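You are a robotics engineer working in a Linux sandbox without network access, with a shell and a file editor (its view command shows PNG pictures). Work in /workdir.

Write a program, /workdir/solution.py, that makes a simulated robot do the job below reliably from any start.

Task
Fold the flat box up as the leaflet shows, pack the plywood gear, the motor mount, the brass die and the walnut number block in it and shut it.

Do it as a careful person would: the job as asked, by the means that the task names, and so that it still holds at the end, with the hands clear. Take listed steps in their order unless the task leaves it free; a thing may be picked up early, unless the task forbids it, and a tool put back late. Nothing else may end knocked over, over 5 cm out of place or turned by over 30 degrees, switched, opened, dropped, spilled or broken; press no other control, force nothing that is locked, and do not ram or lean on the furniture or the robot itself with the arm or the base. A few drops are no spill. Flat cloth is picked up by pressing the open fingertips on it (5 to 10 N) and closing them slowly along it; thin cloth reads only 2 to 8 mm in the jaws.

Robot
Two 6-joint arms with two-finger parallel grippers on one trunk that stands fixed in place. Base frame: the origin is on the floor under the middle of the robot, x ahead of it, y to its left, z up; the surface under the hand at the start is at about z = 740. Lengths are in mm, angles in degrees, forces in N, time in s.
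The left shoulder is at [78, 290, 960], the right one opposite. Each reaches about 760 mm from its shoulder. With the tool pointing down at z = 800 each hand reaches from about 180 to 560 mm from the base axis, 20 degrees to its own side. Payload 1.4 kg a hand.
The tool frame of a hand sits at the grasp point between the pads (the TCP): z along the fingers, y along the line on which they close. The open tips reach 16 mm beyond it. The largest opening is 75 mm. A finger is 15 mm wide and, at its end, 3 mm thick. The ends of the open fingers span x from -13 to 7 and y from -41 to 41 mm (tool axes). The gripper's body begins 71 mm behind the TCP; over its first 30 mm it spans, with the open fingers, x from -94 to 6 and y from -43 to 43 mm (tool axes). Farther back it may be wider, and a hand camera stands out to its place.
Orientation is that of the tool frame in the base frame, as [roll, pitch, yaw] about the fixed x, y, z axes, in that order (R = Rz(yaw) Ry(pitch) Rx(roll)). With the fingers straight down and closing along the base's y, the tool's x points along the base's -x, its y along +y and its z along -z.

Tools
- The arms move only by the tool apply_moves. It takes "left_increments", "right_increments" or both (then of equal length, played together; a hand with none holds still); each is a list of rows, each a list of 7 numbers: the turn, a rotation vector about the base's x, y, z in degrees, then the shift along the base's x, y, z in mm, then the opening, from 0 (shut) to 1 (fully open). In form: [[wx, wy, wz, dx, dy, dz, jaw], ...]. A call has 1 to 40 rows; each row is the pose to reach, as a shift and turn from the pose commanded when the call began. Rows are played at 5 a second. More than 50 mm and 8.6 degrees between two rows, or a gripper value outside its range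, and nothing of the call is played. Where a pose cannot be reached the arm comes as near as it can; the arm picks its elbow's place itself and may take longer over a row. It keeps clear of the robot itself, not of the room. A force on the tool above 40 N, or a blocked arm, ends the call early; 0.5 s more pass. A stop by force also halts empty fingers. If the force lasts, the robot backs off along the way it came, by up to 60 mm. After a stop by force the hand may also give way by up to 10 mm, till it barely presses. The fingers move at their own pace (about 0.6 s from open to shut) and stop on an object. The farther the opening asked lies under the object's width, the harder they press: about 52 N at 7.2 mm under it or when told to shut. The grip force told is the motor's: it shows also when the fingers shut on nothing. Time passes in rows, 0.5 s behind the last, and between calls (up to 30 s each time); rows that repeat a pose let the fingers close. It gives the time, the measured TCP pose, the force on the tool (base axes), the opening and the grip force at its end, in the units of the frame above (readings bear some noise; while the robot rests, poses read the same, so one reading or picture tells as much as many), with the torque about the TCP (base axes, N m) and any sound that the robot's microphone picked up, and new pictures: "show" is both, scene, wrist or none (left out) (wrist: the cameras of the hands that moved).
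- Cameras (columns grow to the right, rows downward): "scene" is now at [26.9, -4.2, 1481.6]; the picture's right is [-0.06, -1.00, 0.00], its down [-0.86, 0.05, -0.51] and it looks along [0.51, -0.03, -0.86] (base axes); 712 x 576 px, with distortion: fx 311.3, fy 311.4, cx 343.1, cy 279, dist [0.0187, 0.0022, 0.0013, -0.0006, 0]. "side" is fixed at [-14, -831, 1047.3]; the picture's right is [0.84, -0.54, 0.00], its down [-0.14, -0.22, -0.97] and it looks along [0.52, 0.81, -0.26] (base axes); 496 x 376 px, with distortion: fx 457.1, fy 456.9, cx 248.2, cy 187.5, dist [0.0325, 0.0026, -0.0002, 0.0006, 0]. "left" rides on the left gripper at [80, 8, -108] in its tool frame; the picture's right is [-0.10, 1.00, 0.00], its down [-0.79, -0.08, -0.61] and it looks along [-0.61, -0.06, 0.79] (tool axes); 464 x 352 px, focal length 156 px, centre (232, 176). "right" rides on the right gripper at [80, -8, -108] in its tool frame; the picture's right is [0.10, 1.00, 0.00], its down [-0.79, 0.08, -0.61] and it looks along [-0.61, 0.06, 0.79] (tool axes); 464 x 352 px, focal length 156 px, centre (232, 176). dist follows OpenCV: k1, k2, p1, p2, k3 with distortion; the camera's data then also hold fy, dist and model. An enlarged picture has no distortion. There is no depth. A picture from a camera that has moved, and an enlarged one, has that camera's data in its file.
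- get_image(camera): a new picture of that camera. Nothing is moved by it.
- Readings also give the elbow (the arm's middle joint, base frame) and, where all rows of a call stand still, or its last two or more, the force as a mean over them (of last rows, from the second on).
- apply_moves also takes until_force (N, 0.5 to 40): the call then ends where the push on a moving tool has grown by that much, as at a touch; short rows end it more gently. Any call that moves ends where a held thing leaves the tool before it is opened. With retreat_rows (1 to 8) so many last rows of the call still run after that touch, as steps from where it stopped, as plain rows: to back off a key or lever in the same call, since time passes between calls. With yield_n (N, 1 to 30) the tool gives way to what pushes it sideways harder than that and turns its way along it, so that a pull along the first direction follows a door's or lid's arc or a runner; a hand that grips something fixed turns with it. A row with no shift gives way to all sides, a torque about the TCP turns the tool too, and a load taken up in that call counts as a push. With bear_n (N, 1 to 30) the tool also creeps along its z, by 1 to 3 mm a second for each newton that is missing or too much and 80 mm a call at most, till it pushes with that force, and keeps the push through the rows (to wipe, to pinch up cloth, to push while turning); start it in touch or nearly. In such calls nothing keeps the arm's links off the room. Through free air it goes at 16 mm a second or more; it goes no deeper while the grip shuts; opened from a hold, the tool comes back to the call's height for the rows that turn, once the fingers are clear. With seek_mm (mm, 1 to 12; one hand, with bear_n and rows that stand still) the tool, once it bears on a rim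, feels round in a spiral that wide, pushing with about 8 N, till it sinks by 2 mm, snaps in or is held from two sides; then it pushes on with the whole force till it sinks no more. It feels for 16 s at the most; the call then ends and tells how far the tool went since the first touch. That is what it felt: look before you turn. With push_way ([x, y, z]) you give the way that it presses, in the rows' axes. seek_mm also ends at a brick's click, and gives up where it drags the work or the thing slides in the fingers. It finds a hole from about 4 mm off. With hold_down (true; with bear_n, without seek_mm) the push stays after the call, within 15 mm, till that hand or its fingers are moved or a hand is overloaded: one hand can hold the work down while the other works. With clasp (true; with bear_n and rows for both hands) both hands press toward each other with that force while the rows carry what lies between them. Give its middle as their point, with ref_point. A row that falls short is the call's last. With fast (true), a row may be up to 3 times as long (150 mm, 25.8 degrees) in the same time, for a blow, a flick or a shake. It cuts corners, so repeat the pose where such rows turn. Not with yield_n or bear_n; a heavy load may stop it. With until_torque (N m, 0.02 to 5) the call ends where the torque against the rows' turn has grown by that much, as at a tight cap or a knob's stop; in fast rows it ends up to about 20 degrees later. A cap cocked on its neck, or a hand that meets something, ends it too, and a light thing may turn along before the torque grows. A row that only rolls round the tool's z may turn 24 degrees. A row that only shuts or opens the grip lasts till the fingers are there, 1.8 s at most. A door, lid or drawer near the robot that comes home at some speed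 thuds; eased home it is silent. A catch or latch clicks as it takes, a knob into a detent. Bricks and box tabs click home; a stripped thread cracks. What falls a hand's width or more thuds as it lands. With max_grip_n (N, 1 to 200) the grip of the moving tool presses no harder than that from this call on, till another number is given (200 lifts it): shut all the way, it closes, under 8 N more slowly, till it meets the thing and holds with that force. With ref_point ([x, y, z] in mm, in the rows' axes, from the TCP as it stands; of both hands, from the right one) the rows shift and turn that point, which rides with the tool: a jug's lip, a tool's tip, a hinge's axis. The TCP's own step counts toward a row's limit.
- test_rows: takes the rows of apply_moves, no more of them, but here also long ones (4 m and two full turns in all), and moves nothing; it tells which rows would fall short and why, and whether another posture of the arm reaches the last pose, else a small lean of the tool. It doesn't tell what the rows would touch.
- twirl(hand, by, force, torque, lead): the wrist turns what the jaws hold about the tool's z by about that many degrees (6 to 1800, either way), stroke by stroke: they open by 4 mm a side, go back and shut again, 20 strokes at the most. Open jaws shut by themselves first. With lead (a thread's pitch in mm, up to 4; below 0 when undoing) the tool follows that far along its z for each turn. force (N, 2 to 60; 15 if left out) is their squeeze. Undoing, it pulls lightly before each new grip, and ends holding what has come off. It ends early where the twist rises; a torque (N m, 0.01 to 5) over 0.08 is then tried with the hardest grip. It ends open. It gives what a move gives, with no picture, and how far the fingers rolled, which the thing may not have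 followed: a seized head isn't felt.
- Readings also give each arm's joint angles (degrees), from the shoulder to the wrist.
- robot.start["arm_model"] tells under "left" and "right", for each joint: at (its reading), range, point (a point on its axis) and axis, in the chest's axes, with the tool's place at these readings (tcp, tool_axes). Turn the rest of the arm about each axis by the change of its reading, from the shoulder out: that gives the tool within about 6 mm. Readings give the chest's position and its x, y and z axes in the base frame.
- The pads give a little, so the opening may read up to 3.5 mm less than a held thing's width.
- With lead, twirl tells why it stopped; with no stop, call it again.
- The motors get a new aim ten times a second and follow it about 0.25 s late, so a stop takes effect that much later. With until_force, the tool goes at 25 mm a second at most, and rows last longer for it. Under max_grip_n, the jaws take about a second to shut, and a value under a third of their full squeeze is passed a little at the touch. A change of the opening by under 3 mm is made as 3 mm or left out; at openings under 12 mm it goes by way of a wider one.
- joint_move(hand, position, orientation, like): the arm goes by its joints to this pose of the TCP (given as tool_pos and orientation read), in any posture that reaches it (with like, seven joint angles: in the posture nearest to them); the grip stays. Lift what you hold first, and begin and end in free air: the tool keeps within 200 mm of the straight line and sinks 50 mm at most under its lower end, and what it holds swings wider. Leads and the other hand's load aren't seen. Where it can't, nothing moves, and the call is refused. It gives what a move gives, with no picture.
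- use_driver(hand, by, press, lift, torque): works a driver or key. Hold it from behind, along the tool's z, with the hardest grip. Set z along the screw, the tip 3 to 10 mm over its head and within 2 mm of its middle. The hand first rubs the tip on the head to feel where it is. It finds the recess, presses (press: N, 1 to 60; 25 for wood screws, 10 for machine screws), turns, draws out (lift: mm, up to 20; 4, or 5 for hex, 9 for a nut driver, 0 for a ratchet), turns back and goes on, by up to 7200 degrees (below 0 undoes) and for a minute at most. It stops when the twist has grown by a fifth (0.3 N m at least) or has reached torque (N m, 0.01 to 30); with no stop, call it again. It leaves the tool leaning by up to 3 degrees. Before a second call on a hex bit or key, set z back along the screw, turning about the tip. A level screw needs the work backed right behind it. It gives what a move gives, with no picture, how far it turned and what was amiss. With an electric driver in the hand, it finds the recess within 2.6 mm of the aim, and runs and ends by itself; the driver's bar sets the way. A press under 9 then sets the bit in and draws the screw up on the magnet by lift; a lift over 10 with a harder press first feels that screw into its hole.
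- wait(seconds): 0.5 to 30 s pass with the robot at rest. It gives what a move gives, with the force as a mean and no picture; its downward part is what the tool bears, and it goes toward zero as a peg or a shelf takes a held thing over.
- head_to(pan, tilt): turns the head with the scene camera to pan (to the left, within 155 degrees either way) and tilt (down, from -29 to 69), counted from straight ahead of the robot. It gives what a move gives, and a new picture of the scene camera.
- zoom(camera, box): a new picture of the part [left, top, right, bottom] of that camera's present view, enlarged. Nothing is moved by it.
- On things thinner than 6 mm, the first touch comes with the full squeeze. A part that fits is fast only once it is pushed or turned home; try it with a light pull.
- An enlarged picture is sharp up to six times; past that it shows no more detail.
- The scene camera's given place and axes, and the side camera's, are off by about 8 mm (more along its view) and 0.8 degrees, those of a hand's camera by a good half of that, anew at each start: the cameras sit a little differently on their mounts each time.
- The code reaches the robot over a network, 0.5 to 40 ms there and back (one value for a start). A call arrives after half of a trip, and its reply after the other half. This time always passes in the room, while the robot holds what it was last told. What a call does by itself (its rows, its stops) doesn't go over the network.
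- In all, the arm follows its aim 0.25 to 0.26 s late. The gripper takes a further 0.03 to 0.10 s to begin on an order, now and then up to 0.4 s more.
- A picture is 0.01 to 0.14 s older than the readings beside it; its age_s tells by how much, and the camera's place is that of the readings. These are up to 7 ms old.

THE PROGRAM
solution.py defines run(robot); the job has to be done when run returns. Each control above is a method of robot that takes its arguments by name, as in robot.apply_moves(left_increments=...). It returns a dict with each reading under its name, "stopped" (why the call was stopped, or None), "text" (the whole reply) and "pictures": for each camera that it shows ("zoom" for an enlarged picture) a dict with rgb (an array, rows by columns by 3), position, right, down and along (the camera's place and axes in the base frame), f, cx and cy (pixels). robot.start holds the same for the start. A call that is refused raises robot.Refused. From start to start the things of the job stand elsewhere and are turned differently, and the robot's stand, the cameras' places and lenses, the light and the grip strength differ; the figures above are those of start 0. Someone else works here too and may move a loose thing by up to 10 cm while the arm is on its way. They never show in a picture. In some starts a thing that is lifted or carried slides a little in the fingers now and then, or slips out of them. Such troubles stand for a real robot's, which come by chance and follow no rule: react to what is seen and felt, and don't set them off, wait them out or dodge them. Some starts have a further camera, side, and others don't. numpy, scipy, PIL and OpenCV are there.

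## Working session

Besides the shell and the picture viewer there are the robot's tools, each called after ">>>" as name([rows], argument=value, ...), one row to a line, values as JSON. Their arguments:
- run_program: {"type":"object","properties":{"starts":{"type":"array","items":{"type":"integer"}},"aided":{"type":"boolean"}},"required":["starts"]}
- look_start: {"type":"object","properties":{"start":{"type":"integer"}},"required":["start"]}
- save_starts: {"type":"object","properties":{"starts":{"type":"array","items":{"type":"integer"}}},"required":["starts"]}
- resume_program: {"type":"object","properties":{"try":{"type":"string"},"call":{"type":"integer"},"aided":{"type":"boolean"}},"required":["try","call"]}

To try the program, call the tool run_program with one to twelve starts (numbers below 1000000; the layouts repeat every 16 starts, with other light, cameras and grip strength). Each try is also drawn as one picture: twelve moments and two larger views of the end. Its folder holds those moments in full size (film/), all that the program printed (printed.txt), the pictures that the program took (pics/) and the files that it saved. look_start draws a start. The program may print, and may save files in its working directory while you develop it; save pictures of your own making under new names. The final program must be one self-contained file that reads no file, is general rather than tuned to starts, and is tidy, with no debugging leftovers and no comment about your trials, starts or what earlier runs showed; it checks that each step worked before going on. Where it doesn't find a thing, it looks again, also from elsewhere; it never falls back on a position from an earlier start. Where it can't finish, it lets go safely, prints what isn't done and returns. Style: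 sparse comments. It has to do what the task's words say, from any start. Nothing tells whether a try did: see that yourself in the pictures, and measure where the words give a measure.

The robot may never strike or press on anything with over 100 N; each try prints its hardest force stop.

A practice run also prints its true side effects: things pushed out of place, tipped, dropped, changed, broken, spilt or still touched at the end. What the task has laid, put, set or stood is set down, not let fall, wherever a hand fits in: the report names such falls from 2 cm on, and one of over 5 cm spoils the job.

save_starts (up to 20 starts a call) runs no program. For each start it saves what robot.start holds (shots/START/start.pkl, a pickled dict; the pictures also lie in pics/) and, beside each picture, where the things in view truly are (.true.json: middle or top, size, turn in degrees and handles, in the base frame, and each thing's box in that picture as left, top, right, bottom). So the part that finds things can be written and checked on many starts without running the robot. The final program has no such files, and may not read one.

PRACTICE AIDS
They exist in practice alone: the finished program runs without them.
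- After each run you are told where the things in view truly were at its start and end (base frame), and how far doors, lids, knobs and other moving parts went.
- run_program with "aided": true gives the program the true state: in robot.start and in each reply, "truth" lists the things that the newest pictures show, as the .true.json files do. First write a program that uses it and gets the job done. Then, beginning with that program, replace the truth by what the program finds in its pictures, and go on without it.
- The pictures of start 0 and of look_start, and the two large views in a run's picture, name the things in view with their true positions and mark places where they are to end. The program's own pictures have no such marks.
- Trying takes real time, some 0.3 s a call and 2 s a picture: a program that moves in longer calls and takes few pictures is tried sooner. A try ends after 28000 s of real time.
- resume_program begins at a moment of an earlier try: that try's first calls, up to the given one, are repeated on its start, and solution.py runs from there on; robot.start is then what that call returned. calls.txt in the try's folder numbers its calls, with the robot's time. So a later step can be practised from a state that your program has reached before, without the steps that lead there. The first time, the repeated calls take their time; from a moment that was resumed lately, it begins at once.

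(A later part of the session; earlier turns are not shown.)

```bash
cd /workdir/dev; cat vision.py belief.py pack.py
```

```text
CARD_TINT, TABLE_TINT = 0.47, -0.31


def log_tint(rgb):
    return np.log((rgb[..., 0] + 3) / (rgb[..., 2] + 3))


def white_point(picture, grey_pixels):
    """The camera's colour cast, from the robot's grey and the peaks of card and table."""
    rgb = cv2.blur(picture['rgb'].astype(np.float32), (5, 5))
    tint = log_tint(rgb)[rgb.mean(2) > 45]
    grey = np.median(log_tint(rgb[grey_pixels])) - 0.02
    tries = grey + np.linspace(-0.13, 0.13, 27)
    near = lambda value: np.exp(-0.5 * ((tint[::7] - value) / 0.04) ** 2).sum() + 20
    return tries[np.argmax([near(w + CARD_TINT) * near(w + TABLE_TINT) for w in tries])]


class View:
    def __init__(self, picture, white=0.0):
        self.rgb = picture['rgb'].astype(np.float32)
        axes = np.array([picture['right'], picture['down'], picture['along']], float).T
        self.told = pose(Rotation.from_matrix(axes).as_matrix(), picture['position'])
        self.T = self.told
        self.f = vec(picture['f'], picture.get('fy', picture['f']))
        self.c = vec(picture['cx'], picture['cy']) - 0.5
        self.dist = picture.get('dist')
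        self.size = self.rgb.shape[1::-1]
        soft = cv2.GaussianBlur(self.rgb, (0, 0), 0.7)
        soft[..., 0] *= np.exp(-white / 2)
        soft[..., 2] *= np.exp(white / 2)
        self.soft = soft
        self.tint = log_tint(soft)
        self.green = np.log((soft[..., 1] + 3) ** 2 / (soft[..., 0] + 3) / (soft[..., 2] + 3)) / 2
        self.light = soft.mean(2)
        self.warm = soft[..., 0] - soft[..., 2]

    def pixels(self, local):
        xy = local[..., :2] / np.maximum(local[..., 2:], 1.0)
        if self.dist is not None:
            k1, k2, p1, p2 = self.dist[:4]
            x, y = xy[..., 0], xy[..., 1]
            r2 = np.minimum(x * x + y * y, 4.0)
            gain = 1 + k1 * r2 + k2 * r2 * r2
            xy = np.stack([x * gain + 2 * p1 * x * y + p2 * (r2 + 2 * x * x),
                           y * gain + p1 * (r2 + 2 * y * y) + 2 * p2 * x * y], -1)
        return xy * self.f + self.c

    def project(self, points, T=None):
        return self.pixels(apply(inv(self.T if T is None else T), points))

    def inside(self, px, margin=2):
        return ((px >= margin) & (px <= np.array(self.size) - 1 - margin)).all(-1)

    def sample(self, image, px):
        px = np.atleast_3d(px.astype(np.float32)) if px.ndim == 3 else px.astype(np.float32)[None]
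        return cv2.remap(image, px[..., 0], px[..., 1], cv2.INTER_LINEAR)

    def fill(self, mask, corners, value, scale=1):
        local, kept = apply(inv(self.T), corners), []
        for a, b in zip(local, np.roll(local, -1, 0)):
            if a[2] > 15:
                kept.append(a)
            if (a[2] > 15) != (b[2] > 15):
                kept.append(a + (b - a) * (15 - a[2]) / (b[2] - a[2]))
        if len(kept) > 2:
            px = (self.pixels(np.array(kept)) + 0.5) * scale - 0.5
            cv2.fillPoly(mask, [np.int32(np.round(px * 16))], value, shift=4)

    def silhouette(self, poses, scale=3):
        mask = np.zeros((self.size[1] * scale, self.size[0] * scale), np.uint8)
        for name, T in poses.items():
            for z in (-CARD / 2, 0, CARD / 2):
                self.fill(mask, apply(T, outline(name, z)), 1, scale)
        return mask


def match_rims(view, poses, reach, names=None):
    """Pairs points on the box's outline with the nearest card-to-table edge across it."""
    mask = view.silhouette(poses)
    covered = lambda px: view.sample(mask, (px + 0.5) * 3 - 0.5)[0] > 0
    steps = np.arange(-reach - 3, reach + 3.01, 0.5)
    found = {}
    for name, (points, along) in RIMS.items():
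        if names and name not in names:
            continue
        T = inv(view.T) @ poses[name]
        px = view.pixels(apply(T, points))
        tangent = view.pixels(apply(T, points + along)) - px
        normal = tangent[:, ::-1] * (1, -1) / (np.linalg.norm(tangent, axis=1)[:, None] + 1e-9)
        rise = ((view.pixels(apply(T, points + UP * CARD / 2)) - px) * normal).sum(1)
        gap = (np.abs(rise) + 1.0)[:, None]
        ahead, behind = covered(px + normal * gap), covered(px - normal * gap)
        sign = np.where(ahead, -1.0, 1.0)
        rim = points + UP * CARD / 2 * np.sign(rise * sign)[:, None]
        normal = normal * sign[:, None]
        px = view.pixels(apply(T, rim))
        keep = (ahead != behind) & view.inside(px, 4) & (apply(T, rim)[:, 2] > 40)
        keep &= ~covered(px + normal * 3.5) & covered(px - normal * 3)
        if not keep.any():
            continue
        rim, px, normal = rim[keep], px[keep], normal[keep]
        line = px[:, None] + normal[:, None] * steps[:, None]
        warm, tint = view.sample(view.warm, line), view.sample(view.tint, line)
        drop = warm[:, 4:-8] - warm[:, 8:-4]
        valid = (tint[:, :-12] > CARD_TINT - 0.2) & (tint[:, 12:] < TABLE_TINT + 0.22)
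        valid &= view.inside(line[:, :-12], 0) & view.inside(line[:, 12:], 0)
        score = drop * valid / (1 + (steps[6:-6] / reach) ** 2)
        best = score.argmax(1)
        rows = np.flatnonzero(score.max(1) > 4)
        if not len(rows):
            continue
        window = best[rows, None] + np.arange(1, 12)
        fall = np.maximum(warm[rows[:, None], window - 1] - warm[rows[:, None], window + 1], 0) ** 2
        shift = (fall * steps[window]).sum(1) / (fall.sum(1) + 1e-9)
        found[name] = rim[rows], normal[rows], px[rows] + normal[rows] * shift[:, None]
    return found


def rim_errors(view, T, poses, found):
    back = inv(T)
    errors = [((view.pixels(apply(back @ poses[name], rim)) - seen) * normal).sum(1)
              for name, (rim, normal, seen) in found.items()]
    return np.concatenate(errors) if errors else np.zeros(0)


def robust_step(errors, x, spread, scale, rounds=3):
    """Gauss-Newton with Cauchy weights and a normal prior round zero."""
    weigh = 0.3 / scale ** 2
    for _ in range(rounds):
        e = errors(x)
        J = np.array([(errors(x + d) - e) / d.sum() for d in np.diag(np.full(len(x), 0.01))]).T
        step = np.zeros(len(x))
        for _ in range(4):
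            w = weigh / (1 + ((e + J @ step) / scale) ** 2) ** 2
            H = J.T @ (J * w[:, None]) + np.diag(spread ** -2.0)
            step = -np.linalg.solve(H, J.T @ (w * e) + x / spread ** 2)
        x = x + step
    return x, H


def fit_rims(views, state, spread, reaches=(14, 8, 4, 3), names=None):
    """Fits state(x) -> (panel poses, camera poses) to the pictures. Gives x, its information and the count of good points."""
    x = np.zeros(len(spread))

    def errors(x):
        poses, cameras = state(x)
        return np.concatenate([rim_errors(v, T, poses, f) for v, T, f in zip(views, cameras, found)])

    for reach in reaches:
        poses, cameras = state(x)
        for view, T in zip(views, cameras):
            view.T = T
        found = [match_rims(view, poses, reach, names) for view in views]
        x, H = robust_step(errors, x, np.asarray(spread, float), max(reach / 2.5, 0.8), 2)
    for view, T, f in zip(views, state(x)[1], found):
        view.T, view.found = T, f
    return x, H, int((np.abs(errors(x)) < 1).sum())


def nudge(x):
    return pose(rot(x[3:6]), x[:3])


def find_blank(view):
    """The flat blank's place and heading in a wide view, and how well it fits."""
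    cell = 5.0
    xs, ys = np.arange(-350, 1150, cell), np.arange(-950, 950, cell)
    px = view.project(np.stack(np.meshgrid(xs, ys, [TABLE_Z + CARD], indexing='ij'), -1)[:, :, 0])
    tint, green = view.sample(view.tint, px), view.sample(view.green, px)
    card = (np.abs(tint - CARD_TINT - 0.03) < 0.17) & (green > -0.02)
    votes = (card * 1.0 - (tint < TABLE_TINT + 0.14)) * view.inside(px) - 0.15 * ~card
    best = (-np.inf,)
    for heading in range(-180, 180, 3):
        shape = np.zeros((161, 161), np.uint8)
        for name in PANELS:
            corners = outline(name) @ rz(heading).T / cell + 80
            cv2.fillPoly(shape, [np.int32(corners[:, 1::-1] * 16)], 1, shift=4)
        template = 2.0 * shape - cv2.dilate(shape, np.ones((11, 11), np.uint8))
        score = cv2.matchTemplate(votes.astype(np.float32), template.astype(np.float32), cv2.TM_CCORR)
        i, j = np.unravel_index(score.argmax(), score.shape)
        best = max(best, (score[i, j] / shape.sum(), xs[i + 80], ys[j + 80], heading))
    return vec(*best[1:]), best[0]


def grey_pixels(name, picture):
    if name != 'scene':
        return np.s_[-32:-2, 200:270]
    view = View(picture)
    px = view.project(np.stack(np.meshgrid(np.linspace(-40, 140, 12), np.linspace(-400, 400, 40), [850.0]), -1).reshape(-1, 3))
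    px = px[view.inside(px)].astype(int)
    return px[:, 1], px[:, 0]


CREASES = [name for name in PANELS if name != 'base']
OTHER = {'left': 'right', 'right': 'left'}
CAMERA_IN_TOOL = {'left': pose(rz(95.6) @ rx(-37.8), (80, 8, -108)),
                  'right': pose(rz(84.4) @ rx(-37.8), (80, -8, -108))}
# Joint zeros, camera mount, sag per N m, arm mount, play in the gears.
ARM_SPREAD = np.r_[[2.0] * 6, [3.0] * 3, [0.4] * 3, 0.1, 0.15, 0.6, 1.0, [3.0] * 3, [0.5] * 3, [0.12] * 6]
ARM_MEAN = np.r_[np.zeros(12), 0.08, 0.08, 0.7, 1.0, np.zeros(6), [0.08] * 6]


def joint_loads(side, q):
    """Gravity's torque on each joint, roughly, less that of an ordinary posture."""
    shoulder, elbow, pitch, wrist, T = chain(side, q)
    Z = rz(SIGN[side] * q[0])
    across, bend = Z[:, 1], SIGN[side] * (Z @ ry(q[1] + q[2] + q[3]))[:, 0]
    masses = vec(1.2, 1.0, 0.45, 0.4, 0.65) * 0.00981
    centres = np.array([(shoulder + elbow) / 2, (elbow + pitch) / 2, (pitch + wrist) / 2, wrist,
                        wrist + 56 * T[:3, 2]])

    def torque(point, axis, first):
        arm = masses[first:] @ (centres[first:] - point)
        return arm[0] * axis[1] - arm[1] * axis[0]

    return vec(0, torque(shoulder, across, 0) - 8, torque(elbow, across, 1) - 5, torque(pitch, across, 2),
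               torque(wrist, bend, 4), 0)


def true_tool(side, errors, q, lag=np.zeros(6)):
    sag = np.r_[0, errors[12:16], 0] * joint_loads(side, q)
    q = q + errors[:6] + sag + errors[22:28] * np.tanh(3 * lag)
    root = pose(p=arm_root(side))
    return root @ nudge(errors[16:22]) @ inv(root) @ fk(side, q)


class Belief:
    """One Gaussian over the errors of arms and cameras, the box's place and its creases."""
    parts = {'left': slice(0, 28), 'right': slice(28, 56), 'scene': slice(56, 62), 'box': slice(62, 65),
             'creases': slice(65, 65 + len(CREASES))}

    def __init__(self, box):
        self.x = np.r_[ARM_MEAN, ARM_MEAN, np.zeros(6), box, np.zeros(len(CREASES))]
        self.P = np.diag(np.r_[ARM_SPREAD, ARM_SPREAD, 5, 5, 9, 0.7, 0.7, 0.7, 30, 30, 5,
                               np.full(len(CREASES), 0.02)] ** 2)

    def __getitem__(self, name):
        if name in CREASES:
            return self.x[65 + CREASES.index(name)]
        return self.x[self.parts[name]]

    def box(self):
        return box_pose(*self['box'])

    def angles(self):
        return dict(zip(CREASES, self['creases']))

    def panels(self):
        return panel_poses(self.box(), self.angles())

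    def spread(self, name):
        i = 65 + CREASES.index(name)
        return np.sqrt(self.P[i, i])

    def expect(self, name, angle, spread):
        i = 65 + CREASES.index(name)
        self.x[i] = angle
        self.P[i, :] = self.P[:, i] = 0
        self.P[i, i] = spread ** 2

    def loosen(self, shift, turn):
        self.P[62:65, 62:65] += np.diag(vec(shift, shift, turn) ** 2)

    def camera(self, view, errors):
        if view.name == 'scene':
            return view.told @ nudge(errors)
        return true_tool(view.name, errors, view.q, view.lag) @ CAMERA_IN_TOOL[view.name] @ nudge(errors[6:12])

    def observe(self, view, reaches=(10, 6, 4, 3)):
        """Updates the belief with the box's outline in a picture. Gives the count of points that fit."""
        own = np.arange(len(self.x))[self.parts[view.name]]
        loose = [i for i in range(62, len(self.x)) if self.P[i, i] > 0.05 ** 2]
        n = len(self.x)
        jitter = vec(0.5, 0.5, 0.4, 0.1, 0.1, 0.1) * (0.3 if view.name == 'scene' else 1)
        prior = np.zeros((n + 6, n + 6))
        prior[:n, :n], prior[n:, n:] = np.linalg.inv(self.P), np.diag(jitter ** -2)
        x0 = np.r_[self.x, np.zeros(6)]
        x = x0.copy()
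        poses_at = lambda x: panel_poses(box_pose(*x[62:65]), dict(zip(CREASES, x[65:n])))
        for reach in reaches:
            mount = self.camera(view, x[own])
            view.T, poses = mount @ nudge(x[n:]), poses_at(x)
            found = match_rims(view, poses, reach)
            e = rim_errors(view, view.T, poses, found)
            J = np.zeros((len(e), n + 6))
            for k, d in enumerate(np.eye(6) * 0.01):
                J[:, n + k] = (rim_errors(view, view.T @ nudge(d), poses, found) - e) / 0.01
            for i, d in zip(own, np.eye(len(own)) * 0.01):
                D = inv(mount) @ self.camera(view, x[own] + d)
                J[:, i] = J[:, n:] @ np.r_[D[:3, 3], np.degrees([D[2, 1], D[0, 2], D[1, 0]])] / 0.01
            for i in loose:
                J[:, i] = (rim_errors(view, view.T, poses_at(x + np.eye(n + 6)[i] * 0.01), found) - e) / 0.01
            step = np.zeros(n + 6)
            for scale in np.geomspace(reach, max(reach / 3.5, 0.8), 6):
                w = 0.4 / max(reach / 3.5, 0.8) ** 2 / (1 + ((e + J @ step) / scale) ** 2) ** 2
                H = J.T @ (J * w[:, None]) + prior
                step = -np.linalg.solve(H, J.T @ (w * e) + prior @ (x - x0))
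            x += step
        view.T, view.found = self.camera(view, x[own]) @ nudge(x[n:]), found
        view.surprise = (x - x0) @ prior @ (x - x0)
        self.x, self.P = x[:n], np.linalg.inv(H)[:n, :n]
        return int((np.abs(e + J @ step) < 1).sum())


PARTS = {'plywood gear': vec(51, 51, 18), 'motor mount': vec(56, 40, 16), 'brass die': vec(34, 34, 16),
         'walnut number block': vec(58, 36, 18)}


def grasps(name):
    """Tool poses in the frame of a part's underside, with the width that the jaws meet."""
    size = PARTS[name]
    yaws = np.arange(0, 360, 15) if size[0] == size[1] else np.arange(0, 360, 90)
    yaw, pitch = (a.ravel() for a in np.meshgrid(yaws, (0, -12, 12, -24, 24, -35, 35, -45, 45)))
    T = lifted(tip_poses(turns(2, yaw) @ turns(1, pitch) @ DOWN, 0), np.outer(10 + 3 * np.abs(np.sin(np.radians(pitch))), UP))
    return T @ pose(p=(0, 0, 7)), np.where(yaw % 180 == 0, size[1], size[0]), np.abs(pitch) / 5


def transfer_strokes(angles, name, source, targets, cost=0.0):
    """Takes a part from one pose to any of some others, all in the box's frame."""
    G, widths, costs = grasps(name)
    strokes = []
    for width in set(widths):
        some = widths == width
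        pick = np.broadcast_to(source @ G[some], (len(targets), some.sum(), 4, 4)).reshape(-1, 4, 4)
        place = lifted(targets[:, None] @ G[some], 0.5 * UP).reshape(-1, 4, 4)
        T = np.stack([hover(pick, 70), pick, pick, hover(pick, 70), hover(place, 85), hover(place, 30), place, place,
                      hover(place, 30), hover(place, 85)], 1)
        wide, loose = min(width + 22, 75), width + 10
        strokes.append(Stroke(T, [wide] * 2 + [width] * 5 + [loose] * 3, shapes_of(angles, [{}]), 0, ('base',),
                              (np.reshape(cost, (-1, 1)) + costs[some] + width / 20 + np.zeros((len(targets), 1))).ravel()))
    return strokes


def drag_stroke(angles, source, shifts, press, touched=()):
    """The shut fingers press on a point and draw it along the table."""
    R = leanings(72, 1500, 4)[0]
    low = (SHUT_FINGERS[:8] @ np.swapaxes(R, -1, -2))[..., 2].min(1)
    T = tip_poses(R, source - low[:, None] * UP)
    shift = shifts[np.arange(len(T)) % len(shifts)]
    end = lifted(T, shift)
    T = np.stack([lifted(T, 45 * UP), lifted(T, 5 * UP), T, T, lifted(T, shift / 2), end, end, lifted(end, 45 * UP)], 1)
    return Stroke(T, 0, shapes_of(angles, [{}]), [0, 0, 0, press, press, press, 0, 0], touched, 5 * (1 + R[:, 2, 2]))


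class Packer(Folder):
    def part_pose(self, name):
        return self.room.blocks[name][0]

    def set_part(self, name, T):
        self.room.blocks[name] = T, PARTS[name] * (-0.5, -0.5, 0), PARTS[name] * (0.5, 0.5, 1)

    def transfer_ways(self, name, targets, cost=0.0):
        box = self.belief.box()
        strokes = transfer_strokes(self.belief.angles(), name, inv(box) @ self.part_pose(name), inv(box) @ targets, cost)
        return sorted((way for stroke in strokes for way in self.room.ways(stroke, box, touched=(name,))), key=lambda way: -way.score)

    def transfer(self, name, way, packing):
        side, box = way.side, self.belief.box()
        grasp = inv(self.part_pose(name)) @ box @ way.T[1]
        self.make_room(way)
        self.go(way)
        self.look(side)
        pick = self.part_pose(name) @ grasp
        self.follow(side, [lifted(pick, 25 * UP), pick, pick], way.opening[0])
        self.play({side: [pick] * 4}, {side: 0}, max_grip_n=200)
        log('grip', self.arms[side].width, way.opening[2])
        self.follow(side, hover(pick, FLOOR_Z + 70))
        self.room.blocks.pop(name)
        if not self.try_go(side, way.q[4], 0):
            raise Trouble('no way')
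        self.look(side)
        log('grip', self.arms[side].width, way.opening[2])
        T = (self.belief.box() if packing else box) @ way.T
        self.follow(side, T[[5, 6, 6]])
        self.play({side: [T[7]] * 4}, {side: way.opening[7] / 75})
        self.follow(side, T[8:])
        self.set_part(name, T[6] @ inv(grasp))
        self.look(side)

    def drag(self, name, shift):
        box = self.belief.box()
        top = apply(inv(box) @ self.part_pose(name), PARTS[name] * UP)
        stroke = drag_stroke(self.belief.angles(), top, np.array([shift]) @ box[:3, :3], 8)
        way = self.room.ways(stroke, box, touched=(name,))[0]
        self.make_room(way)
        self.go(way)
        log('drag', way.side, way.q[2], way.T[2][2, 2])
        self.follow(way.side, box @ way.T, 0, way.pushes, mm=10)
        self.look(way.side)
```

```bash
cd /workdir/dev; cat hooks.py dev.py e7.py see.py olib.py t3.py t4.py e3.py; cat /workdir/runs/035_start14/log.txt | tail -40; ls /workdir /workdir/runs | head -80
```

```text
import pickle, os
from PIL import Image
np.set_printoptions(precision=1, suppress=True, linewidth=200)
_OUT = open('log.txt', 'w')
_T0 = time.time()
SHORT = {'right side': 'side+', 'left side': 'side-', 'right front ear': 'front_ear+', 'left front ear': 'front_ear-',
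         'right back ear': 'back_ear+', 'left back ear': 'back_ear-', 'front wall': 'front', 'wall top': 'top',
         'inner wall': 'inner', 'back wall': 'back', 'lid': 'lid', 'lid flap': 'flap', 'right lid wing': 'wing+',
         'left lid wing': 'wing-'}


def log(*a):
    print(*a, file=_OUT, flush=True)


class Spy:
    def __init__(self, robot, calls=0):
        self._r, self.start, self.Refused, self.calls, self.t = robot, robot.start, robot.Refused, calls, 0
        self.truth = {}
        self.take(robot.start)

    def take(self, r):
        self.t = r.get('t') or self.t
        self.fresh = {t['name']: t for t in r.get('truth', [])}
        self.truth.update(self.fresh)
        for l in r['text'].split('\n'):
            if not l.startswith(('t:', 'left_', 'right_', 'chest', 'head', 'taken')) and 'joints allow' not in l and 'times;' not in l:
                log('   >>', self.calls, l[:300])

    def __getattr__(self, name):
        def call(**k):
            self.calls += 1
            r = getattr(self._r, name)(**k)
            self.take(r)
            return r
        return call

    def state(self):
        b = self.fresh.get('flat box')
        s = f"box {b['centre'][0]:.0f},{b['centre'][1]:.0f},{b['centre'][2]:.0f} {b['yaw'] - 90:.0f} t{b['tilt']} " if b else ''
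        return s + ' '.join(f"{SHORT[n[9:]]}={t['now']:.1f}" for n, t in sorted(self.fresh.items()) if n[9:] in SHORT and self.changed(n, t['now']))

    def changed(self, n, a):
        old = self.__dict__.setdefault('told', {})
        if abs(old.get(n, 0) - a) < 0.8: return False
        old[n] = a
        return True


def save(rig, tag):
    robot, rig.robot = rig.robot, None
    reply, rig.reply = rig.reply, None
    pickle.dump(_state(rig), open(f'state_{robot.calls}.pkl', 'wb'))
    rig.robot, rig.reply = robot, reply
    log(f'== {tag}: call {robot.calls} t {robot.t} wall {time.time() - _T0:.0f}')


def _state(o):
    if type(o).__name__ in globals() and hasattr(o, '__dict__') and type(o).__module__ == Spy.__module__:
        return ('obj', type(o).__name__, id(o), {k: _state(v) for k, v in o.__dict__.items()})
    if isinstance(o, dict):
        return {k: _state(v) for k, v in o.items()}
    return o


def _unstate(o, seen):
    if isinstance(o, tuple) and len(o) == 4 and isinstance(o[0], str) and o[0] == 'obj':
        if o[2] not in seen:
            seen[o[2]] = object.__new__(globals()[o[1]])
            seen[o[2]].__dict__.update({k: _unstate(v, seen) for k, v in o[3].items()})
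        return seen[o[2]]
    if isinstance(o, dict):
        return {k: _unstate(v, seen) for k, v in o.items()}
    return o


def restore(robot):
    import base64, zlib
    rig = _unstate(pickle.loads(zlib.decompress(base64.b64decode(SAVED))), {})
    rig.robot, rig.reply = Spy(robot, SAVED_CALL), robot.start
    return rig


_SHOTS = [0]


def snap(rig, tag, point=(0, 0, 30), half=170, cams=('side', 'scene')):
    """Development close-ups of a point given in the box's frame."""
    X = apply(rig.belief.box(), point)
    for cam in cams:
        if cam in SIGN:
            p = rig.robot.get_image(camera=cam)['pictures'][cam]
        else:
            if cam not in rig.robot.start['pictures']:
                rig.robot.start['pictures'][cam] = rig.robot.get_image(camera=cam)['pictures'][cam]
            v = View(rig.robot.start['pictures'][cam])
            c = v.project(X); h = half * v.f[0] / apply(inv(v.T), X)[2]; k = v.size[1] / v.size[0]
            box = [max(0, c[0] - h), max(0, c[1] - h * k), min(v.size[0], c[0] + h), min(v.size[1], c[1] + h * k)]
            p = rig.robot.zoom(camera=cam, box=[int(b) for b in box])['pictures']['zoom']
        im = cv2.resize(p['rgb'], (464, 360), interpolation=cv2.INTER_AREA)
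        im = np.clip(im * (125.0 / im.mean()), 0, 255).astype(np.uint8)
        cv2.putText(im, tag, (4, 18), 0, 0.6, (255, 255, 0), 2)
        _SHOTS[0] += 1
        Image.fromarray(im).save(f'snap_{_SHOTS[0]:03d}.jpg', quality=90)
        log(f'   [{_SHOTS[0]}] {tag} {cam}:', rig.robot.state())


_DATA = []


def where(rig, side, tag=''):
    arm = rig.arms[side]; B = inv(rig.belief.box())
    _DATA.append((side, arm.q, arm.lag(), rig.reply[side + '_contact_force'], rig.reply[side + '_wrist_torque']))
    pickle.dump(_DATA, open('data.pkl', 'wb'))
    T, A = B @ arm.tool(), B @ arm.aimed()
    log(f'   {tag} {side} tip {apply(T, (0, 0, 16))} aim {apply(A, (0, 0, 16))} rot {rotvec(T[:3, :3] @ A[:3, :3].T)} lag {arm.lag()} '
        f'F {B[:3, :3] @ rig.reply[side + "_contact_force"]} w {arm.width}')


def peek(rig, tag='', cam='scene'):
    rig.robot.get_image(camera=cam)
    log('   *', tag, rig.robot.state())
def leaflet_block(a,b):
    a,b=vec(*a,740),vec(*b,740); e=unit(b-a); o=np.cross(UP,e)
    return pose(np.c_[e,o,UP]@rx(63),(a+b)/2),vec(-210,0,-60),vec(210,297,0)
def tang(rig,n): return {SHORT.get(k[9:]):t.get('now') for k,t in rig.robot.truth.items()}.get(n)
class Cheat(Packer):
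    def look(self,side,tag=''):
        self.robot.get_image(camera='scene')
        for n in CREASES:
            a=tang(self,n)
            if a is not None: self.belief.expect(n,a,0.01)
        b=self.robot.truth['flat box']
        self.belief.x[62:65]=self.off+vec(*b['centre'][:2],b['yaw']-90)
        for n,t in self.robot.fresh.items():
            if n in PARTS and n in self.room.blocks:
                T=pose(rz(t['yaw']),vec(*t['centre'])-PARTS[n]*UP/2+(*self.off[:2],0))
                if strides(T,self.part_pose(n),1.5,3)>1: log('      ',n,t['centre'],t['yaw'],t.get('tilt'),t['size'])
                self.set_part(n,T)
        log('   look',self.robot.t,self.robot.state())
    def note(self,side,i,behind):
        arm=self.arms[side]; C=self.belief.box()@crease_frame(self.belief.angles(),self.noting)
        w=arm.load
        T=inv(C)@arm.tool(); ab=sorted([apply(T,(0,s*arm.width/2,16)) for s in (-1,1)],key=lambda p:p[1])
        log(f'  {i} behind {behind:.0f} tips',ab[0][1:].round(),ab[1][1:].round(),'w',arm.width,'grip',self.reply[side+'_grip_force'],'push',(C[:3,:3].T@w[:3]).round(),(C[:3,:3].T@w[3:]*10).round())
        if i in self.snaps: snap(self,str(i),*self.snapat,cams=('side',))
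        else: peek(self,'',side)
def cheat(robot):
    rig=restore(robot); rig.__class__=Cheat
    if not hasattr(rig,'room'):
        rig.room=Room(); rig.room.blocks['leaflet']=leaflet_block((684,-188),(374,-490))
        rig.robot.get_image(camera='scene')
        for n,t in rig.robot.truth.items():
            if not n.startswith('flat'): rig.room.blocks[n]=(pose(rz(t['yaw']),t['centre']),-vec(*t['size'])/2,vec(*t['size'])/2)
        for a in rig.arms.values(): a.push=np.zeros(3)
        b=rig.robot.truth['flat box']; log(b, rig.belief['box'])
        rig.off=rig.belief['box']-vec(*b['centre'][:2],b['yaw']-90)
    for a in rig.arms.values(): a.__dict__.setdefault('load',np.zeros(6))
    return rig
def tell(rig,side,name,tag='',cam=None):
    arm=rig.arms[side]; C=rig.belief.box()@crease_frame(rig.belief.angles(),name)
    T=inv(C)@arm.tool(); ab=sorted([apply(T,(0,s*arm.width/2,16)) for s in (-1,1)],key=lambda p:p[1]); rep=rig.reply
    if cam: rig.robot.get_image(camera=cam)
    log('     ',tag,'tips',ab[0][1:],ab[1][1:],'grip',rep[side+'_grip_force'],'w',arm.width,'F',C[:3,:3].T@rep[side+'_contact_force'],'M',C[:3,:3].T@rep[side+'_wrist_torque']*10,tang(rig,name) if cam else '')
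def raise_flap(rig,name,hold=8):
    for i in range(6):
        if rig.belief[name]>31: break
        rig.prise(name)
    rig.bend(name,hold)
def run(robot):
    rig=cheat(robot); rig.look('right')
    if rig.belief['front']<25:
        rig.lift_front(); save(rig,'lifted')
    way,holder=rig.pin(*wall_strokes(rig.belief.angles(),roll_rows))
    T=rig.belief.box()@way.T; s=way.side; log(s,way.score,holder.T[2][:3,3],rotvec(way.T[-1][:3,:3]@DOWN))
    rig.noting='front'; rig.snaps=(10,11,12,13,14,15,16,17,18); rig.snapat=((90,0,35),110)
    rig.follow(s,T[:3],0)
    for i in range(3,len(T)-2):
        b=rig.force(s,T[i],way.opening[i]); rig.note(s,i,b)
        if b>25: break
    rig.relax(s)
    rig.follow(s,T[-2:],way.opening[-2:])
    rig.unpin(holder); rig.look(s)
    snap(rig,'end',*rig.snapat,cams=('side',s))
    save(rig,'front')
import sys,glob,os
from off import *
d=sorted(glob.glob('/workdir/runs/*'))[-1] if sys.argv[1]=='last' else glob.glob(f'/workdir/runs/{int(sys.argv[1]):03d}_*')[0]
f=sorted(glob.glob(d+'/snap_*.jpg'))
if len(sys.argv)>3: f=f[int(sys.argv[2])-1:int(sys.argv[3])]
elif len(sys.argv)>2: f=[f[int(i)-1] for i in sys.argv[2].split(',')]
else: print(d); print(open(d+'/log.txt').read())
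if f: montage(f[:12],min(4,len(f)),'/tmp/a.png',1 if len(f)<=3 else 0.8)
else: Image.new('RGB',(8,8)).save('/tmp/a.png')
from lib import *
import os
os.chdir('/tmp')
exec(open('/workdir/dev/hooks.py').read()); exec(open('/workdir/dev/dev.py').read())
def load(run,call):
    d=glob.glob(f'/workdir/runs/{run:03d}_*')[0]
    return _unstate(pickle.load(open(f'{d}/state_{call}.pkl','rb')),{})
def wrench(side,q,dq):
    J=np.zeros((6,6)); T=fk(side,q)
    for j in range(6):
        D=fk(side,q+np.eye(6)[j]*0.01); J[:3,j]=(D[:3,3]-T[:3,3])/1000/np.radians(0.01); J[3:,j]=rotvec(D[:3,:3]@T[:3,:3].T)/0.01
    return np.linalg.solve(J.T,STIFFNESS*dq)
from olib import *
import time
rig=load(30,168); room=rig.room
A=dict.fromkeys(CREASES,0.0); A['side+']=A['side-']=73
ops={}; sh={}
for n in ('front_ear+','front_ear-','back_ear+','back_ear-'):
    ops[n]=ear_strokes(A,n); sh[n]=dict(A); A[n]=70; print(n,len(ops[n][0].T),np.sort(ops[n][0].cost)[::20])
ops['pin']=prise_stroke(A,'inner'); A['top']=A['inner']=25
ops['wall']=wall_strokes(A); print(len(ops['wall'][0].T),len(ops['wall'][1].T))
A.update(top=90,inner=90,front=90,**{'side+':90,'side-':90,'front_ear+':90,'front_ear-':90})
for n in ('wing+','wing-','flap'):
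    ops['p'+n]=prise_stroke({**A,n:22},n); ops['b'+n]=bend_stroke({**A,n:36},n); A[n]=73
for p in [(370,-192,47),(390,-200,47),(385,-190,55),(380,-150,60),(370,-110,70),(375,-90,78),(385,-80,80),(390,-50,82)]:
    B=box_pose(*p); out=[]; t0=time.time()
    for k,o in ops.items():
        st=o[0] if isinstance(o,tuple) else o
        g=min(room.box_gap({n:B@T[i] for n,T in st.shapes.items()}) for i in (0,-1))
        if isinstance(o,tuple):
            b=room.pair(*o,B); out.append(f'{k}:{b[0]:.0f}{b[1].side[0]}' if b else k+':--')
        else:
            w=room.ways(o,B); out.append(f'{k}:{w[0].score:.0f}{w[0].side[0]}' if w else k+':--')
        if g<10: out[-1]+=f'({g:.0f})'
    print(p,' '.join(out),round(time.time()-t0,1))
from olib import *
import time
room=Room()
A=dict.fromkeys(CREASES,0.0)
ops={}
for n in ('side-','side+'):
    ops['p'+n]=prise_stroke({**A,n:22},n); ops['b'+n]=bend_stroke({**A,n:36},n); A[n]=73
for n in ('front_ear+','front_ear-','back_ear+','back_ear-'):
    ops[n]=ear_strokes(A,n); A[n]=70
ops['pin']=prise_stroke(A,'inner'); A['top']=A['inner']=25
ops['wall']=wall_strokes(A)
L=dict(zip(ops,'abcdefghiw'))
print(L)
for h in (30,45,60,75,90):
  print('heading',h)
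  for x in (330,370,410,450):
    row=[]
    for y in (-300,-240,-180,-120,-60,0,60):
        B=box_pose(x,y,h); bad=''
        for k,o in ops.items():
            ok=room.pair(*o,B) if isinstance(o,tuple) else room.ways(o,B)
            if not ok: bad+=L[k]
        row.append(f'{bad or ".":8s}')
    print(x,''.join(row))
DOWN=ry(180)
def tip_pose(R,p): return pose(R,np.asarray(p,float)-R@vec(0,0,16))
def run(robot):
    robot=Spy(robot); rig=Rig(robot); bel=rig.belief
    v=rig.view('scene',robot.start['pictures']['scene'])
    bel.x[62:65]=find_blank(v)[0]
    log(bel.observe(v),bel['box'])
    for side in SIGN: log(bel.observe(rig.view(side,robot.start['pictures'][side]),(24,14,8,4,3)),bel['box'])
    rng=np.random.default_rng(2)
    park={'left':pose(DOWN,[300,330,950]),'right':pose(rz(-40)@DOWN,[270,-390,960])}
    for side in ('right','left'):
        rig.play({OTHER[side]:rig.joint_line(OTHER[side],park[OTHER[side]])},free=True)
        if side=='left': log('scene',bel.observe(rig.picture('scene')))
        P=[]; B=bel.box()
        while len(P)<10:
            p=apply(B,[rng.uniform(-20,160),rng.uniform(-60,130),rng.uniform(60,150)])
            if p[0]<290: continue
            az=np.degrees(np.arctan2(*(p-arm_root(side))[1::-1]))
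            R=rz(az)@ry(rng.uniform(-35,15))@rx(rng.uniform(-25,25))@rz(rng.uniform(-90,90))@DOWN
            T=pose(R,p); q,m=ik(side,T)
            if m<8 or q[2]<35: continue
            pts=apply(T,[[90,0,-118],[-95,0,-50],[-44,0,-166]])
            if pts[:,0].min()<215 or apply(inv(B),pts)[:,1].min()<-110: continue
            if np.dot(unit(B[:3,3]-apply(T,[80,0,-108])),R@[-.61,0,.79])<0.75: continue
            P.append((q[5],T))
        P.sort(key=lambda a:a[0]); P=P[::2]+P[1::2][::-1]
        for _,T in P:
            rig.play({side:rig.joint_line(side,T)+[T]},free=True)
            a=rig.arms[side]; before=a.tool(); v=rig.picture(side); n=bel.observe(v,(16,8,4,3))
            log(side,'track',before[:3,3]-T[:3,3],'corr',a.tool()[:3,3]-before[:3,3],n,round(v.surprise),bel['box'])
    for side in SIGN: log(side,bel[side].round(2).tolist())
    save(rig,'calibrated')
left 4.894502718704732 [-34.4 -12.5  17.7] [ -9.4  -9.4 -89.6]
  3 behind 6 tips [42. 15.] [42. 15.] w 0.0 grip 41.9 push [-0. -3. -0.] [-0.  0. -1.]
   *  box 393,-80,741 81 t0 front=34.5
  4 behind 4 tips [28. 26.] [28. 26.] w 0.0 grip 41.9 push [-1. -2.  1.] [-0.  0. -1.]
   *  box 393,-80,741 81 t0 front=54.1
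  5 behind 4 tips [24. 32.] [24. 32.] w 0.0 grip 41.8 push [-1. -1.  2.] [-0.  0. -1.]
   *  box 393,-80,741 81 t0 front=61.3 back_ear-=69.5 front_ear-=77.3 front_ear+=76.2
  6 behind 4 tips [15. 38.] [15. 38.] w 0.0 grip 41.7 push [-1. -2.  2.] [-0.  0. -0.]
   *  box 393,-80,741 81 t0 front=72.2 front_ear-=82.3 front_ear+=81.5
  7 behind 7 tips [ 9. 45.] [ 9. 45.] w 0.0 grip 42.1 push [-1. -3.  2.] [-1.  0. -0.]
   *  box 393,-80,741 81 t0 front=82.1 front_ear-=86.4 front_ear+=86.1
  8 behind 5 tips [-1. 59.] [-1. 59.] w 0.0 grip 41.1 push [-0. -3.  2.] [-1.  0. -0.]
   *  box 393,-80,741 81 t0 front=92.2 inner=39.6 front_ear-=96.8 front_ear+=98.0 top=3.1
  9 behind 13 tips [-29.  76.] [-29.  76.] w 0.0 grip 42.1 push [-1.  2. -4.] [-4.  1. -1.]
   *  box 393,-80,741 81 t0 front=86.9 inner=59.2 front_ear-=92.3 side-=71.7 front_ear+=94.5 side+=69.5 top=6.6
  10 behind 6 tips [-36.  70.] [-36.  70.] w 0.0 grip 41.9 push [-2.  0. -6.] [-3. -0. -1.]
   [1] 10 side: box 393,-80,741 81 t0 front=92.5 inner=62.5 front_ear-=102.0 side-=73.1 front_ear+=104.8 side+=71.2
  11 behind 8 tips [-41.  63.] [-41.  63.] w 0.0 grip 41.9 push [ -2.  -2. -13.] [-1.  0. -1.]
   [2] 11 side: box 393,-80,741 81 t0 front=95.2 inner=65.2 front_ear-=109.3 side-=75.1 front_ear+=112.1 side+=74.1 top=11.6
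   >> 334 stops so far: 1
   >> 334 stopped in row 1 (left hand): the arm was blocked (hand on something outside); the commanded pose is now the measured one
Traceback (most recent call last):
  File "solution.py", line 1544, in run
    try: _run(robot)
         ~~~~^^^^^^^
  File "solution.py", line 1534, in run
    b=rig.force(s,T[i],way.opening[i]); rig.note(s,i,b)
  File "solution.py", line 972, in force
    self.follow(side, goal, opening, mm=10)
    ~~~~~~~~~~~^^^^^^^^^^^^^^^^^^^^^^^^^^^^
  File "solution.py", line 967, in follow
    self.play({side: path}, {side: np.clip(jaws, 0, 1)}, {side: forces}, **options)
    ~~~~~~~~~^^^^^^^^^^^^^^^^^^^^^^^^^^^^^^^^^^^^^^^^^^^^^^^^^^^^^^^^^^^^^^^^^^^^^^
  File "solution.py", line 735, in play
    self.send({side: r[:40] for side, r in rows.items()}, options)
    ~~~~~~~~~^^^^^^^^^^^^^^^^^^^^^^^^^^^^^^^^^^^^^^^^^^^^^^^^^^^^^
  File "solution.py", line 753, in send
    raise Trouble('a move was cut short: %s' % self.reply['stopped'])
<run_path>.Trouble: a move was cut short: stopped in row 1 (left hand): the arm was blocked (hand on something outside); the commanded pose is now the measured one

/workdir:
dev
pics
runs
shots
solution.py
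start0

/workdir/runs:
002_start14
003_start14
004_start11
005_start0
006_start14
007_start14
008_start14
009_start14
010_start14
011_start14
012_start14
013_start14
014_start14
015_start14
016_start14
017_start14
018_start14
019_start14
020_start14
021_start14
022_start14
023_start14
024_start14
025_start14
026_start14
027_start14
028_start14
028_start30
028_start46
028_start62
029_start14
030_start14
031_start14
032_start14
033_start14
034_start14
035_start14
```

```bash
cd /workdir/dev; python3 see.py 35 1,2 >/dev/null; ls /workdir/runs/035_start14 /workdir/start0/pics /workdir/pics | head -60; cat /workdir/runs/034_start14/log.txt | tail -50
```

```text
/workdir/pics:

/workdir/runs/035_start14:
calls.txt
film
film.png
log.txt
pics
printed.txt
snap_001.jpg
snap_002.jpg
solution.py
state_297.pkl

/workdir/start0/pics:
000_left.json
000_left.png
000_right.json
000_right.png
000_scene.json
000_scene.png
000_side.json
000_side.png
   look 462.5 box 393,-80,742 81 t0 inner=43.0 back_ear-=74.9 front_ear-=73.5 back_ear+=75.2 front_ear+=73.5 side+=67.6 top=3.1
   look 467.3 box 393,-80,742 81 t0 side-=68.2
   look 472.6 box 393,-80,741 81 t0 
left 10.598437978902446 [-36.2 -43.9  17.8] [ -9.4  -9.4 -89.6]
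     shift [0. 0. 0.]
  3 behind 5 tips [67.  5.] [67.  5.] w 0.0 grip 38.7 push [-0. -1. -0.] [ 0. -0. -0.]
   *  box 393,-80,741 81 t0 front=1.0 inner=53.3 top=5.6
     shift [0. 0. 0.]
  4 behind 6 tips [59.  8.] [59.  8.] w 0.0 grip 38.2 push [-1. -4.  1.] [-0. -1. -0.]
   *  box 393,-80,741 81 t0 front=6.2 inner=56.1 top=6.7
     shift [-0.  -0.1 -0. ]
  5 behind 10 tips [52. 14.] [52. 14.] w 0.0 grip 38.7 push [  1. -12.  -0.] [-4. -1.  0.]
   *  box 390,-84,741 82 t0 front=13.0 inner=53.1
     shift [-2.  -2.4 -0. ]
  6 behind 20 tips [26. 42.] [26. 42.] w 0.0 grip 38.8 push [  1.   1. -10.] [-5. -0. -0.]
   *  box 388,-91,741 85 t0 front=49.0 inner=42.9 top=4.5
   look 491.0 box 385,-118,741 85 t0 front=54.2 side-=67.1 side+=66.7
   [1] end side: box 385,-118,741 85 t0 
   [2] end left: box 385,-118,741 85 t0 
== front: call 315 t 491.0 wall 83
```

View /tmp/a.png

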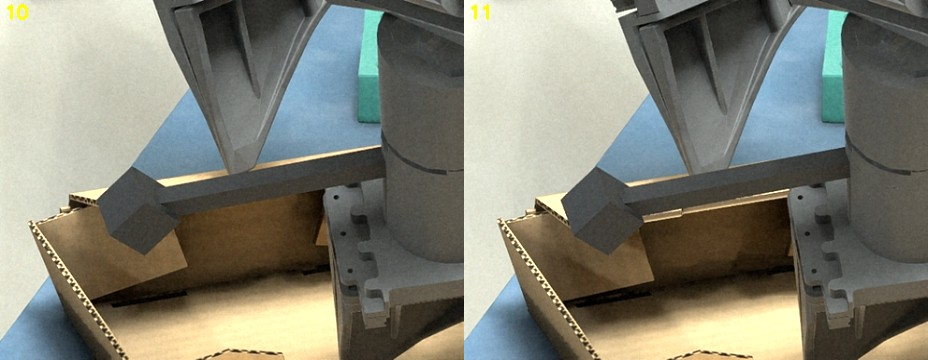

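```bash
cd /workdir/runs; tail -5 035_start14/calls.txt | cut -c1-600; grep -h "stopped in" */log.txt | cut -c1-250 | sort | uniq -c; grep -l "stopped in" */log.txt; cat 035_start14/printed.txt | tail; cat ../dev/lib.py ../dev/off.py
```

```text
330 513.6 s zoom
331 514.8 s apply_moves
332 515.5 s apply_moves
333 516.2 s apply_moves
334 517.5 s apply_moves
      1    >> 101 stopped in row 3 (left hand): the force on the tool passed its limit at 40 N (the readings are from after the stop); the commanded pose is now the measured one
      1    >> 334 stopped in row 1 (left hand): the arm was blocked (hand on something outside); the commanded pose is now the measured one
      1    >> 52 stopped in row 3 (right hand): the force on the tool passed its limit at 40 N (the readings are from after the stop); the commanded pose is now the measured one
      1    >> 88 stopped in row 6 (left hand): the force on the tool passed its limit at 40 N (the readings are from after the stop); the commanded pose is now the measured one
      1    >> 98 stopped in row 4 (left hand): the arm was blocked (hand on something outside); the commanded pose is now the measured one
      1 <run_path>.Trouble: a move was cut short: stopped in row 1 (left hand): the arm was blocked (hand on something outside); the commanded pose is now the measured one
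      1 <run_path>.Trouble: a move was cut short: stopped in row 3 (left hand): the force on the tool passed its limit at 40 N (the readings are from after the stop); the commanded pose is now the measured one
      1 <run_path>.Trouble: a move was cut short: stopped in row 3 (right hand): the force on the tool passed its limit at 40 N (the readings are from after the stop); the commanded pose is now the measured one
      1 <run_path>.Trouble: a move was cut short: stopped in row 4 (left hand): the arm was blocked (hand on something outside); the commanded pose is now the measured one
      1 <run_path>.Trouble: a move was cut short: stopped in row 6 (left hand): the force on the tool passed its limit at 40 N (the readings are from after the stop); the commanded pose is now the measured one
      1 stopped in row 3 (right hand): the force on the tool passed its limit at 40 N (the readings are from after the stop); the commanded pose is now the measured one
014_start14/log.txt
015_start14/log.txt
018_start14/log.txt
021_start14/log.txt
023_start14/log.txt
035_start14/log.txt
exception
import sys; sys.path.insert(0,'/workdir/dev')
from off import *
for _f in open('/workdir/dev/modules.txt').read().split():
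    exec(compile(open(f'/workdir/dev/{_f}.py').read(),_f+'.py','exec'))
np.set_printoptions(precision=2,suppress=True,linewidth=200)
def overlay(view,poses,k=2,gain=1.4,found=True):
    im=cv2.resize(np.clip(view.rgb*gain,0,255).astype(np.uint8),None,fx=k,fy=k,interpolation=cv2.INTER_CUBIC)
    for n,T in poses.items():
        c=outline(n,CARD/2)
        for a,b in zip(c,np.roll(c,-1,0)):
            X=apply(inv(view.T)@T,np.linspace(a,b,8)); X=X[X[:,2]>20]
            if len(X)>1: cv2.polylines(im,[np.int32(((view.pixels(X)+.5)*k-.5)*16)],False,(255,0,0),1,cv2.LINE_AA,4)
    if found:
      for n,(rim,nor,seen) in getattr(view,'found',{}).items():
        for s in seen: cv2.circle(im,tuple(np.int32(((s+.5)*k-.5)*16)),24,(0,255,0),-1,cv2.LINE_AA,4)
    return im
import json,pickle,glob
import numpy as np, cv2
from PIL import Image
def start(i): return pickle.load(open(f'/workdir/shots/{i}/start.pkl','rb'))
def truth(i):
    T={}
    for f in glob.glob(f'/workdir/shots/{i}/pics/*.true.json'):
        for t in json.load(open(f))['things']: T[t['name']]=t
    return T
def loadpic(path):
    p=json.load(open(path.replace('.png','.json')))
    p={k:(np.array(v) if isinstance(v,list) else v) for k,v in p.items()}
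    p['rgb']=np.array(Image.open(path).convert('RGB'))
    return p
def proj(p,X):
    X=np.asarray(X,float)-p['position']
    z=X@p['along']; x=X@p['right']/z; y=X@p['down']/z
    if 'dist' in p:
        k1,k2,p1,p2,k3=p['dist']; r2=x*x+y*y; g=1+k1*r2+k2*r2**2+k3*r2**3
        x,y=x*g+2*p1*x*y+p2*(r2+2*x*x), y*g+p1*(r2+2*y*y)+2*p2*x*y
    u=np.stack([p['f']*x+p['cx'],p.get('fy',p['f'])*y+p['cy']],-1)
    u[z<1]=-1e4
    return u
def rect(p,X):
    u=proj(p,X).astype(np.float32)
    return cv2.remap(p['rgb'],u[...,0],u[...,1],cv2.INTER_LINEAR)
def montage(ims,cols,path,scale=1):
    ims=[np.array(Image.open(i).convert('RGB')) if isinstance(i,str) else i for i in ims]
    if scale!=1: ims=[cv2.resize(i,None,fx=scale,fy=scale,interpolation=cv2.INTER_AREA) for i in ims]
    h=max(i.shape[0] for i in ims); w=max(i.shape[1] for i in ims)
    M=np.zeros((h*((len(ims)+cols-1)//cols),w*cols,3),np.uint8)
    for k,i in enumerate(ims): M[k//cols*h:k//cols*h+i.shape[0],k%cols*w:k%cols*w+i.shape[1]]=i
    Image.fromarray(M).save(path)
```

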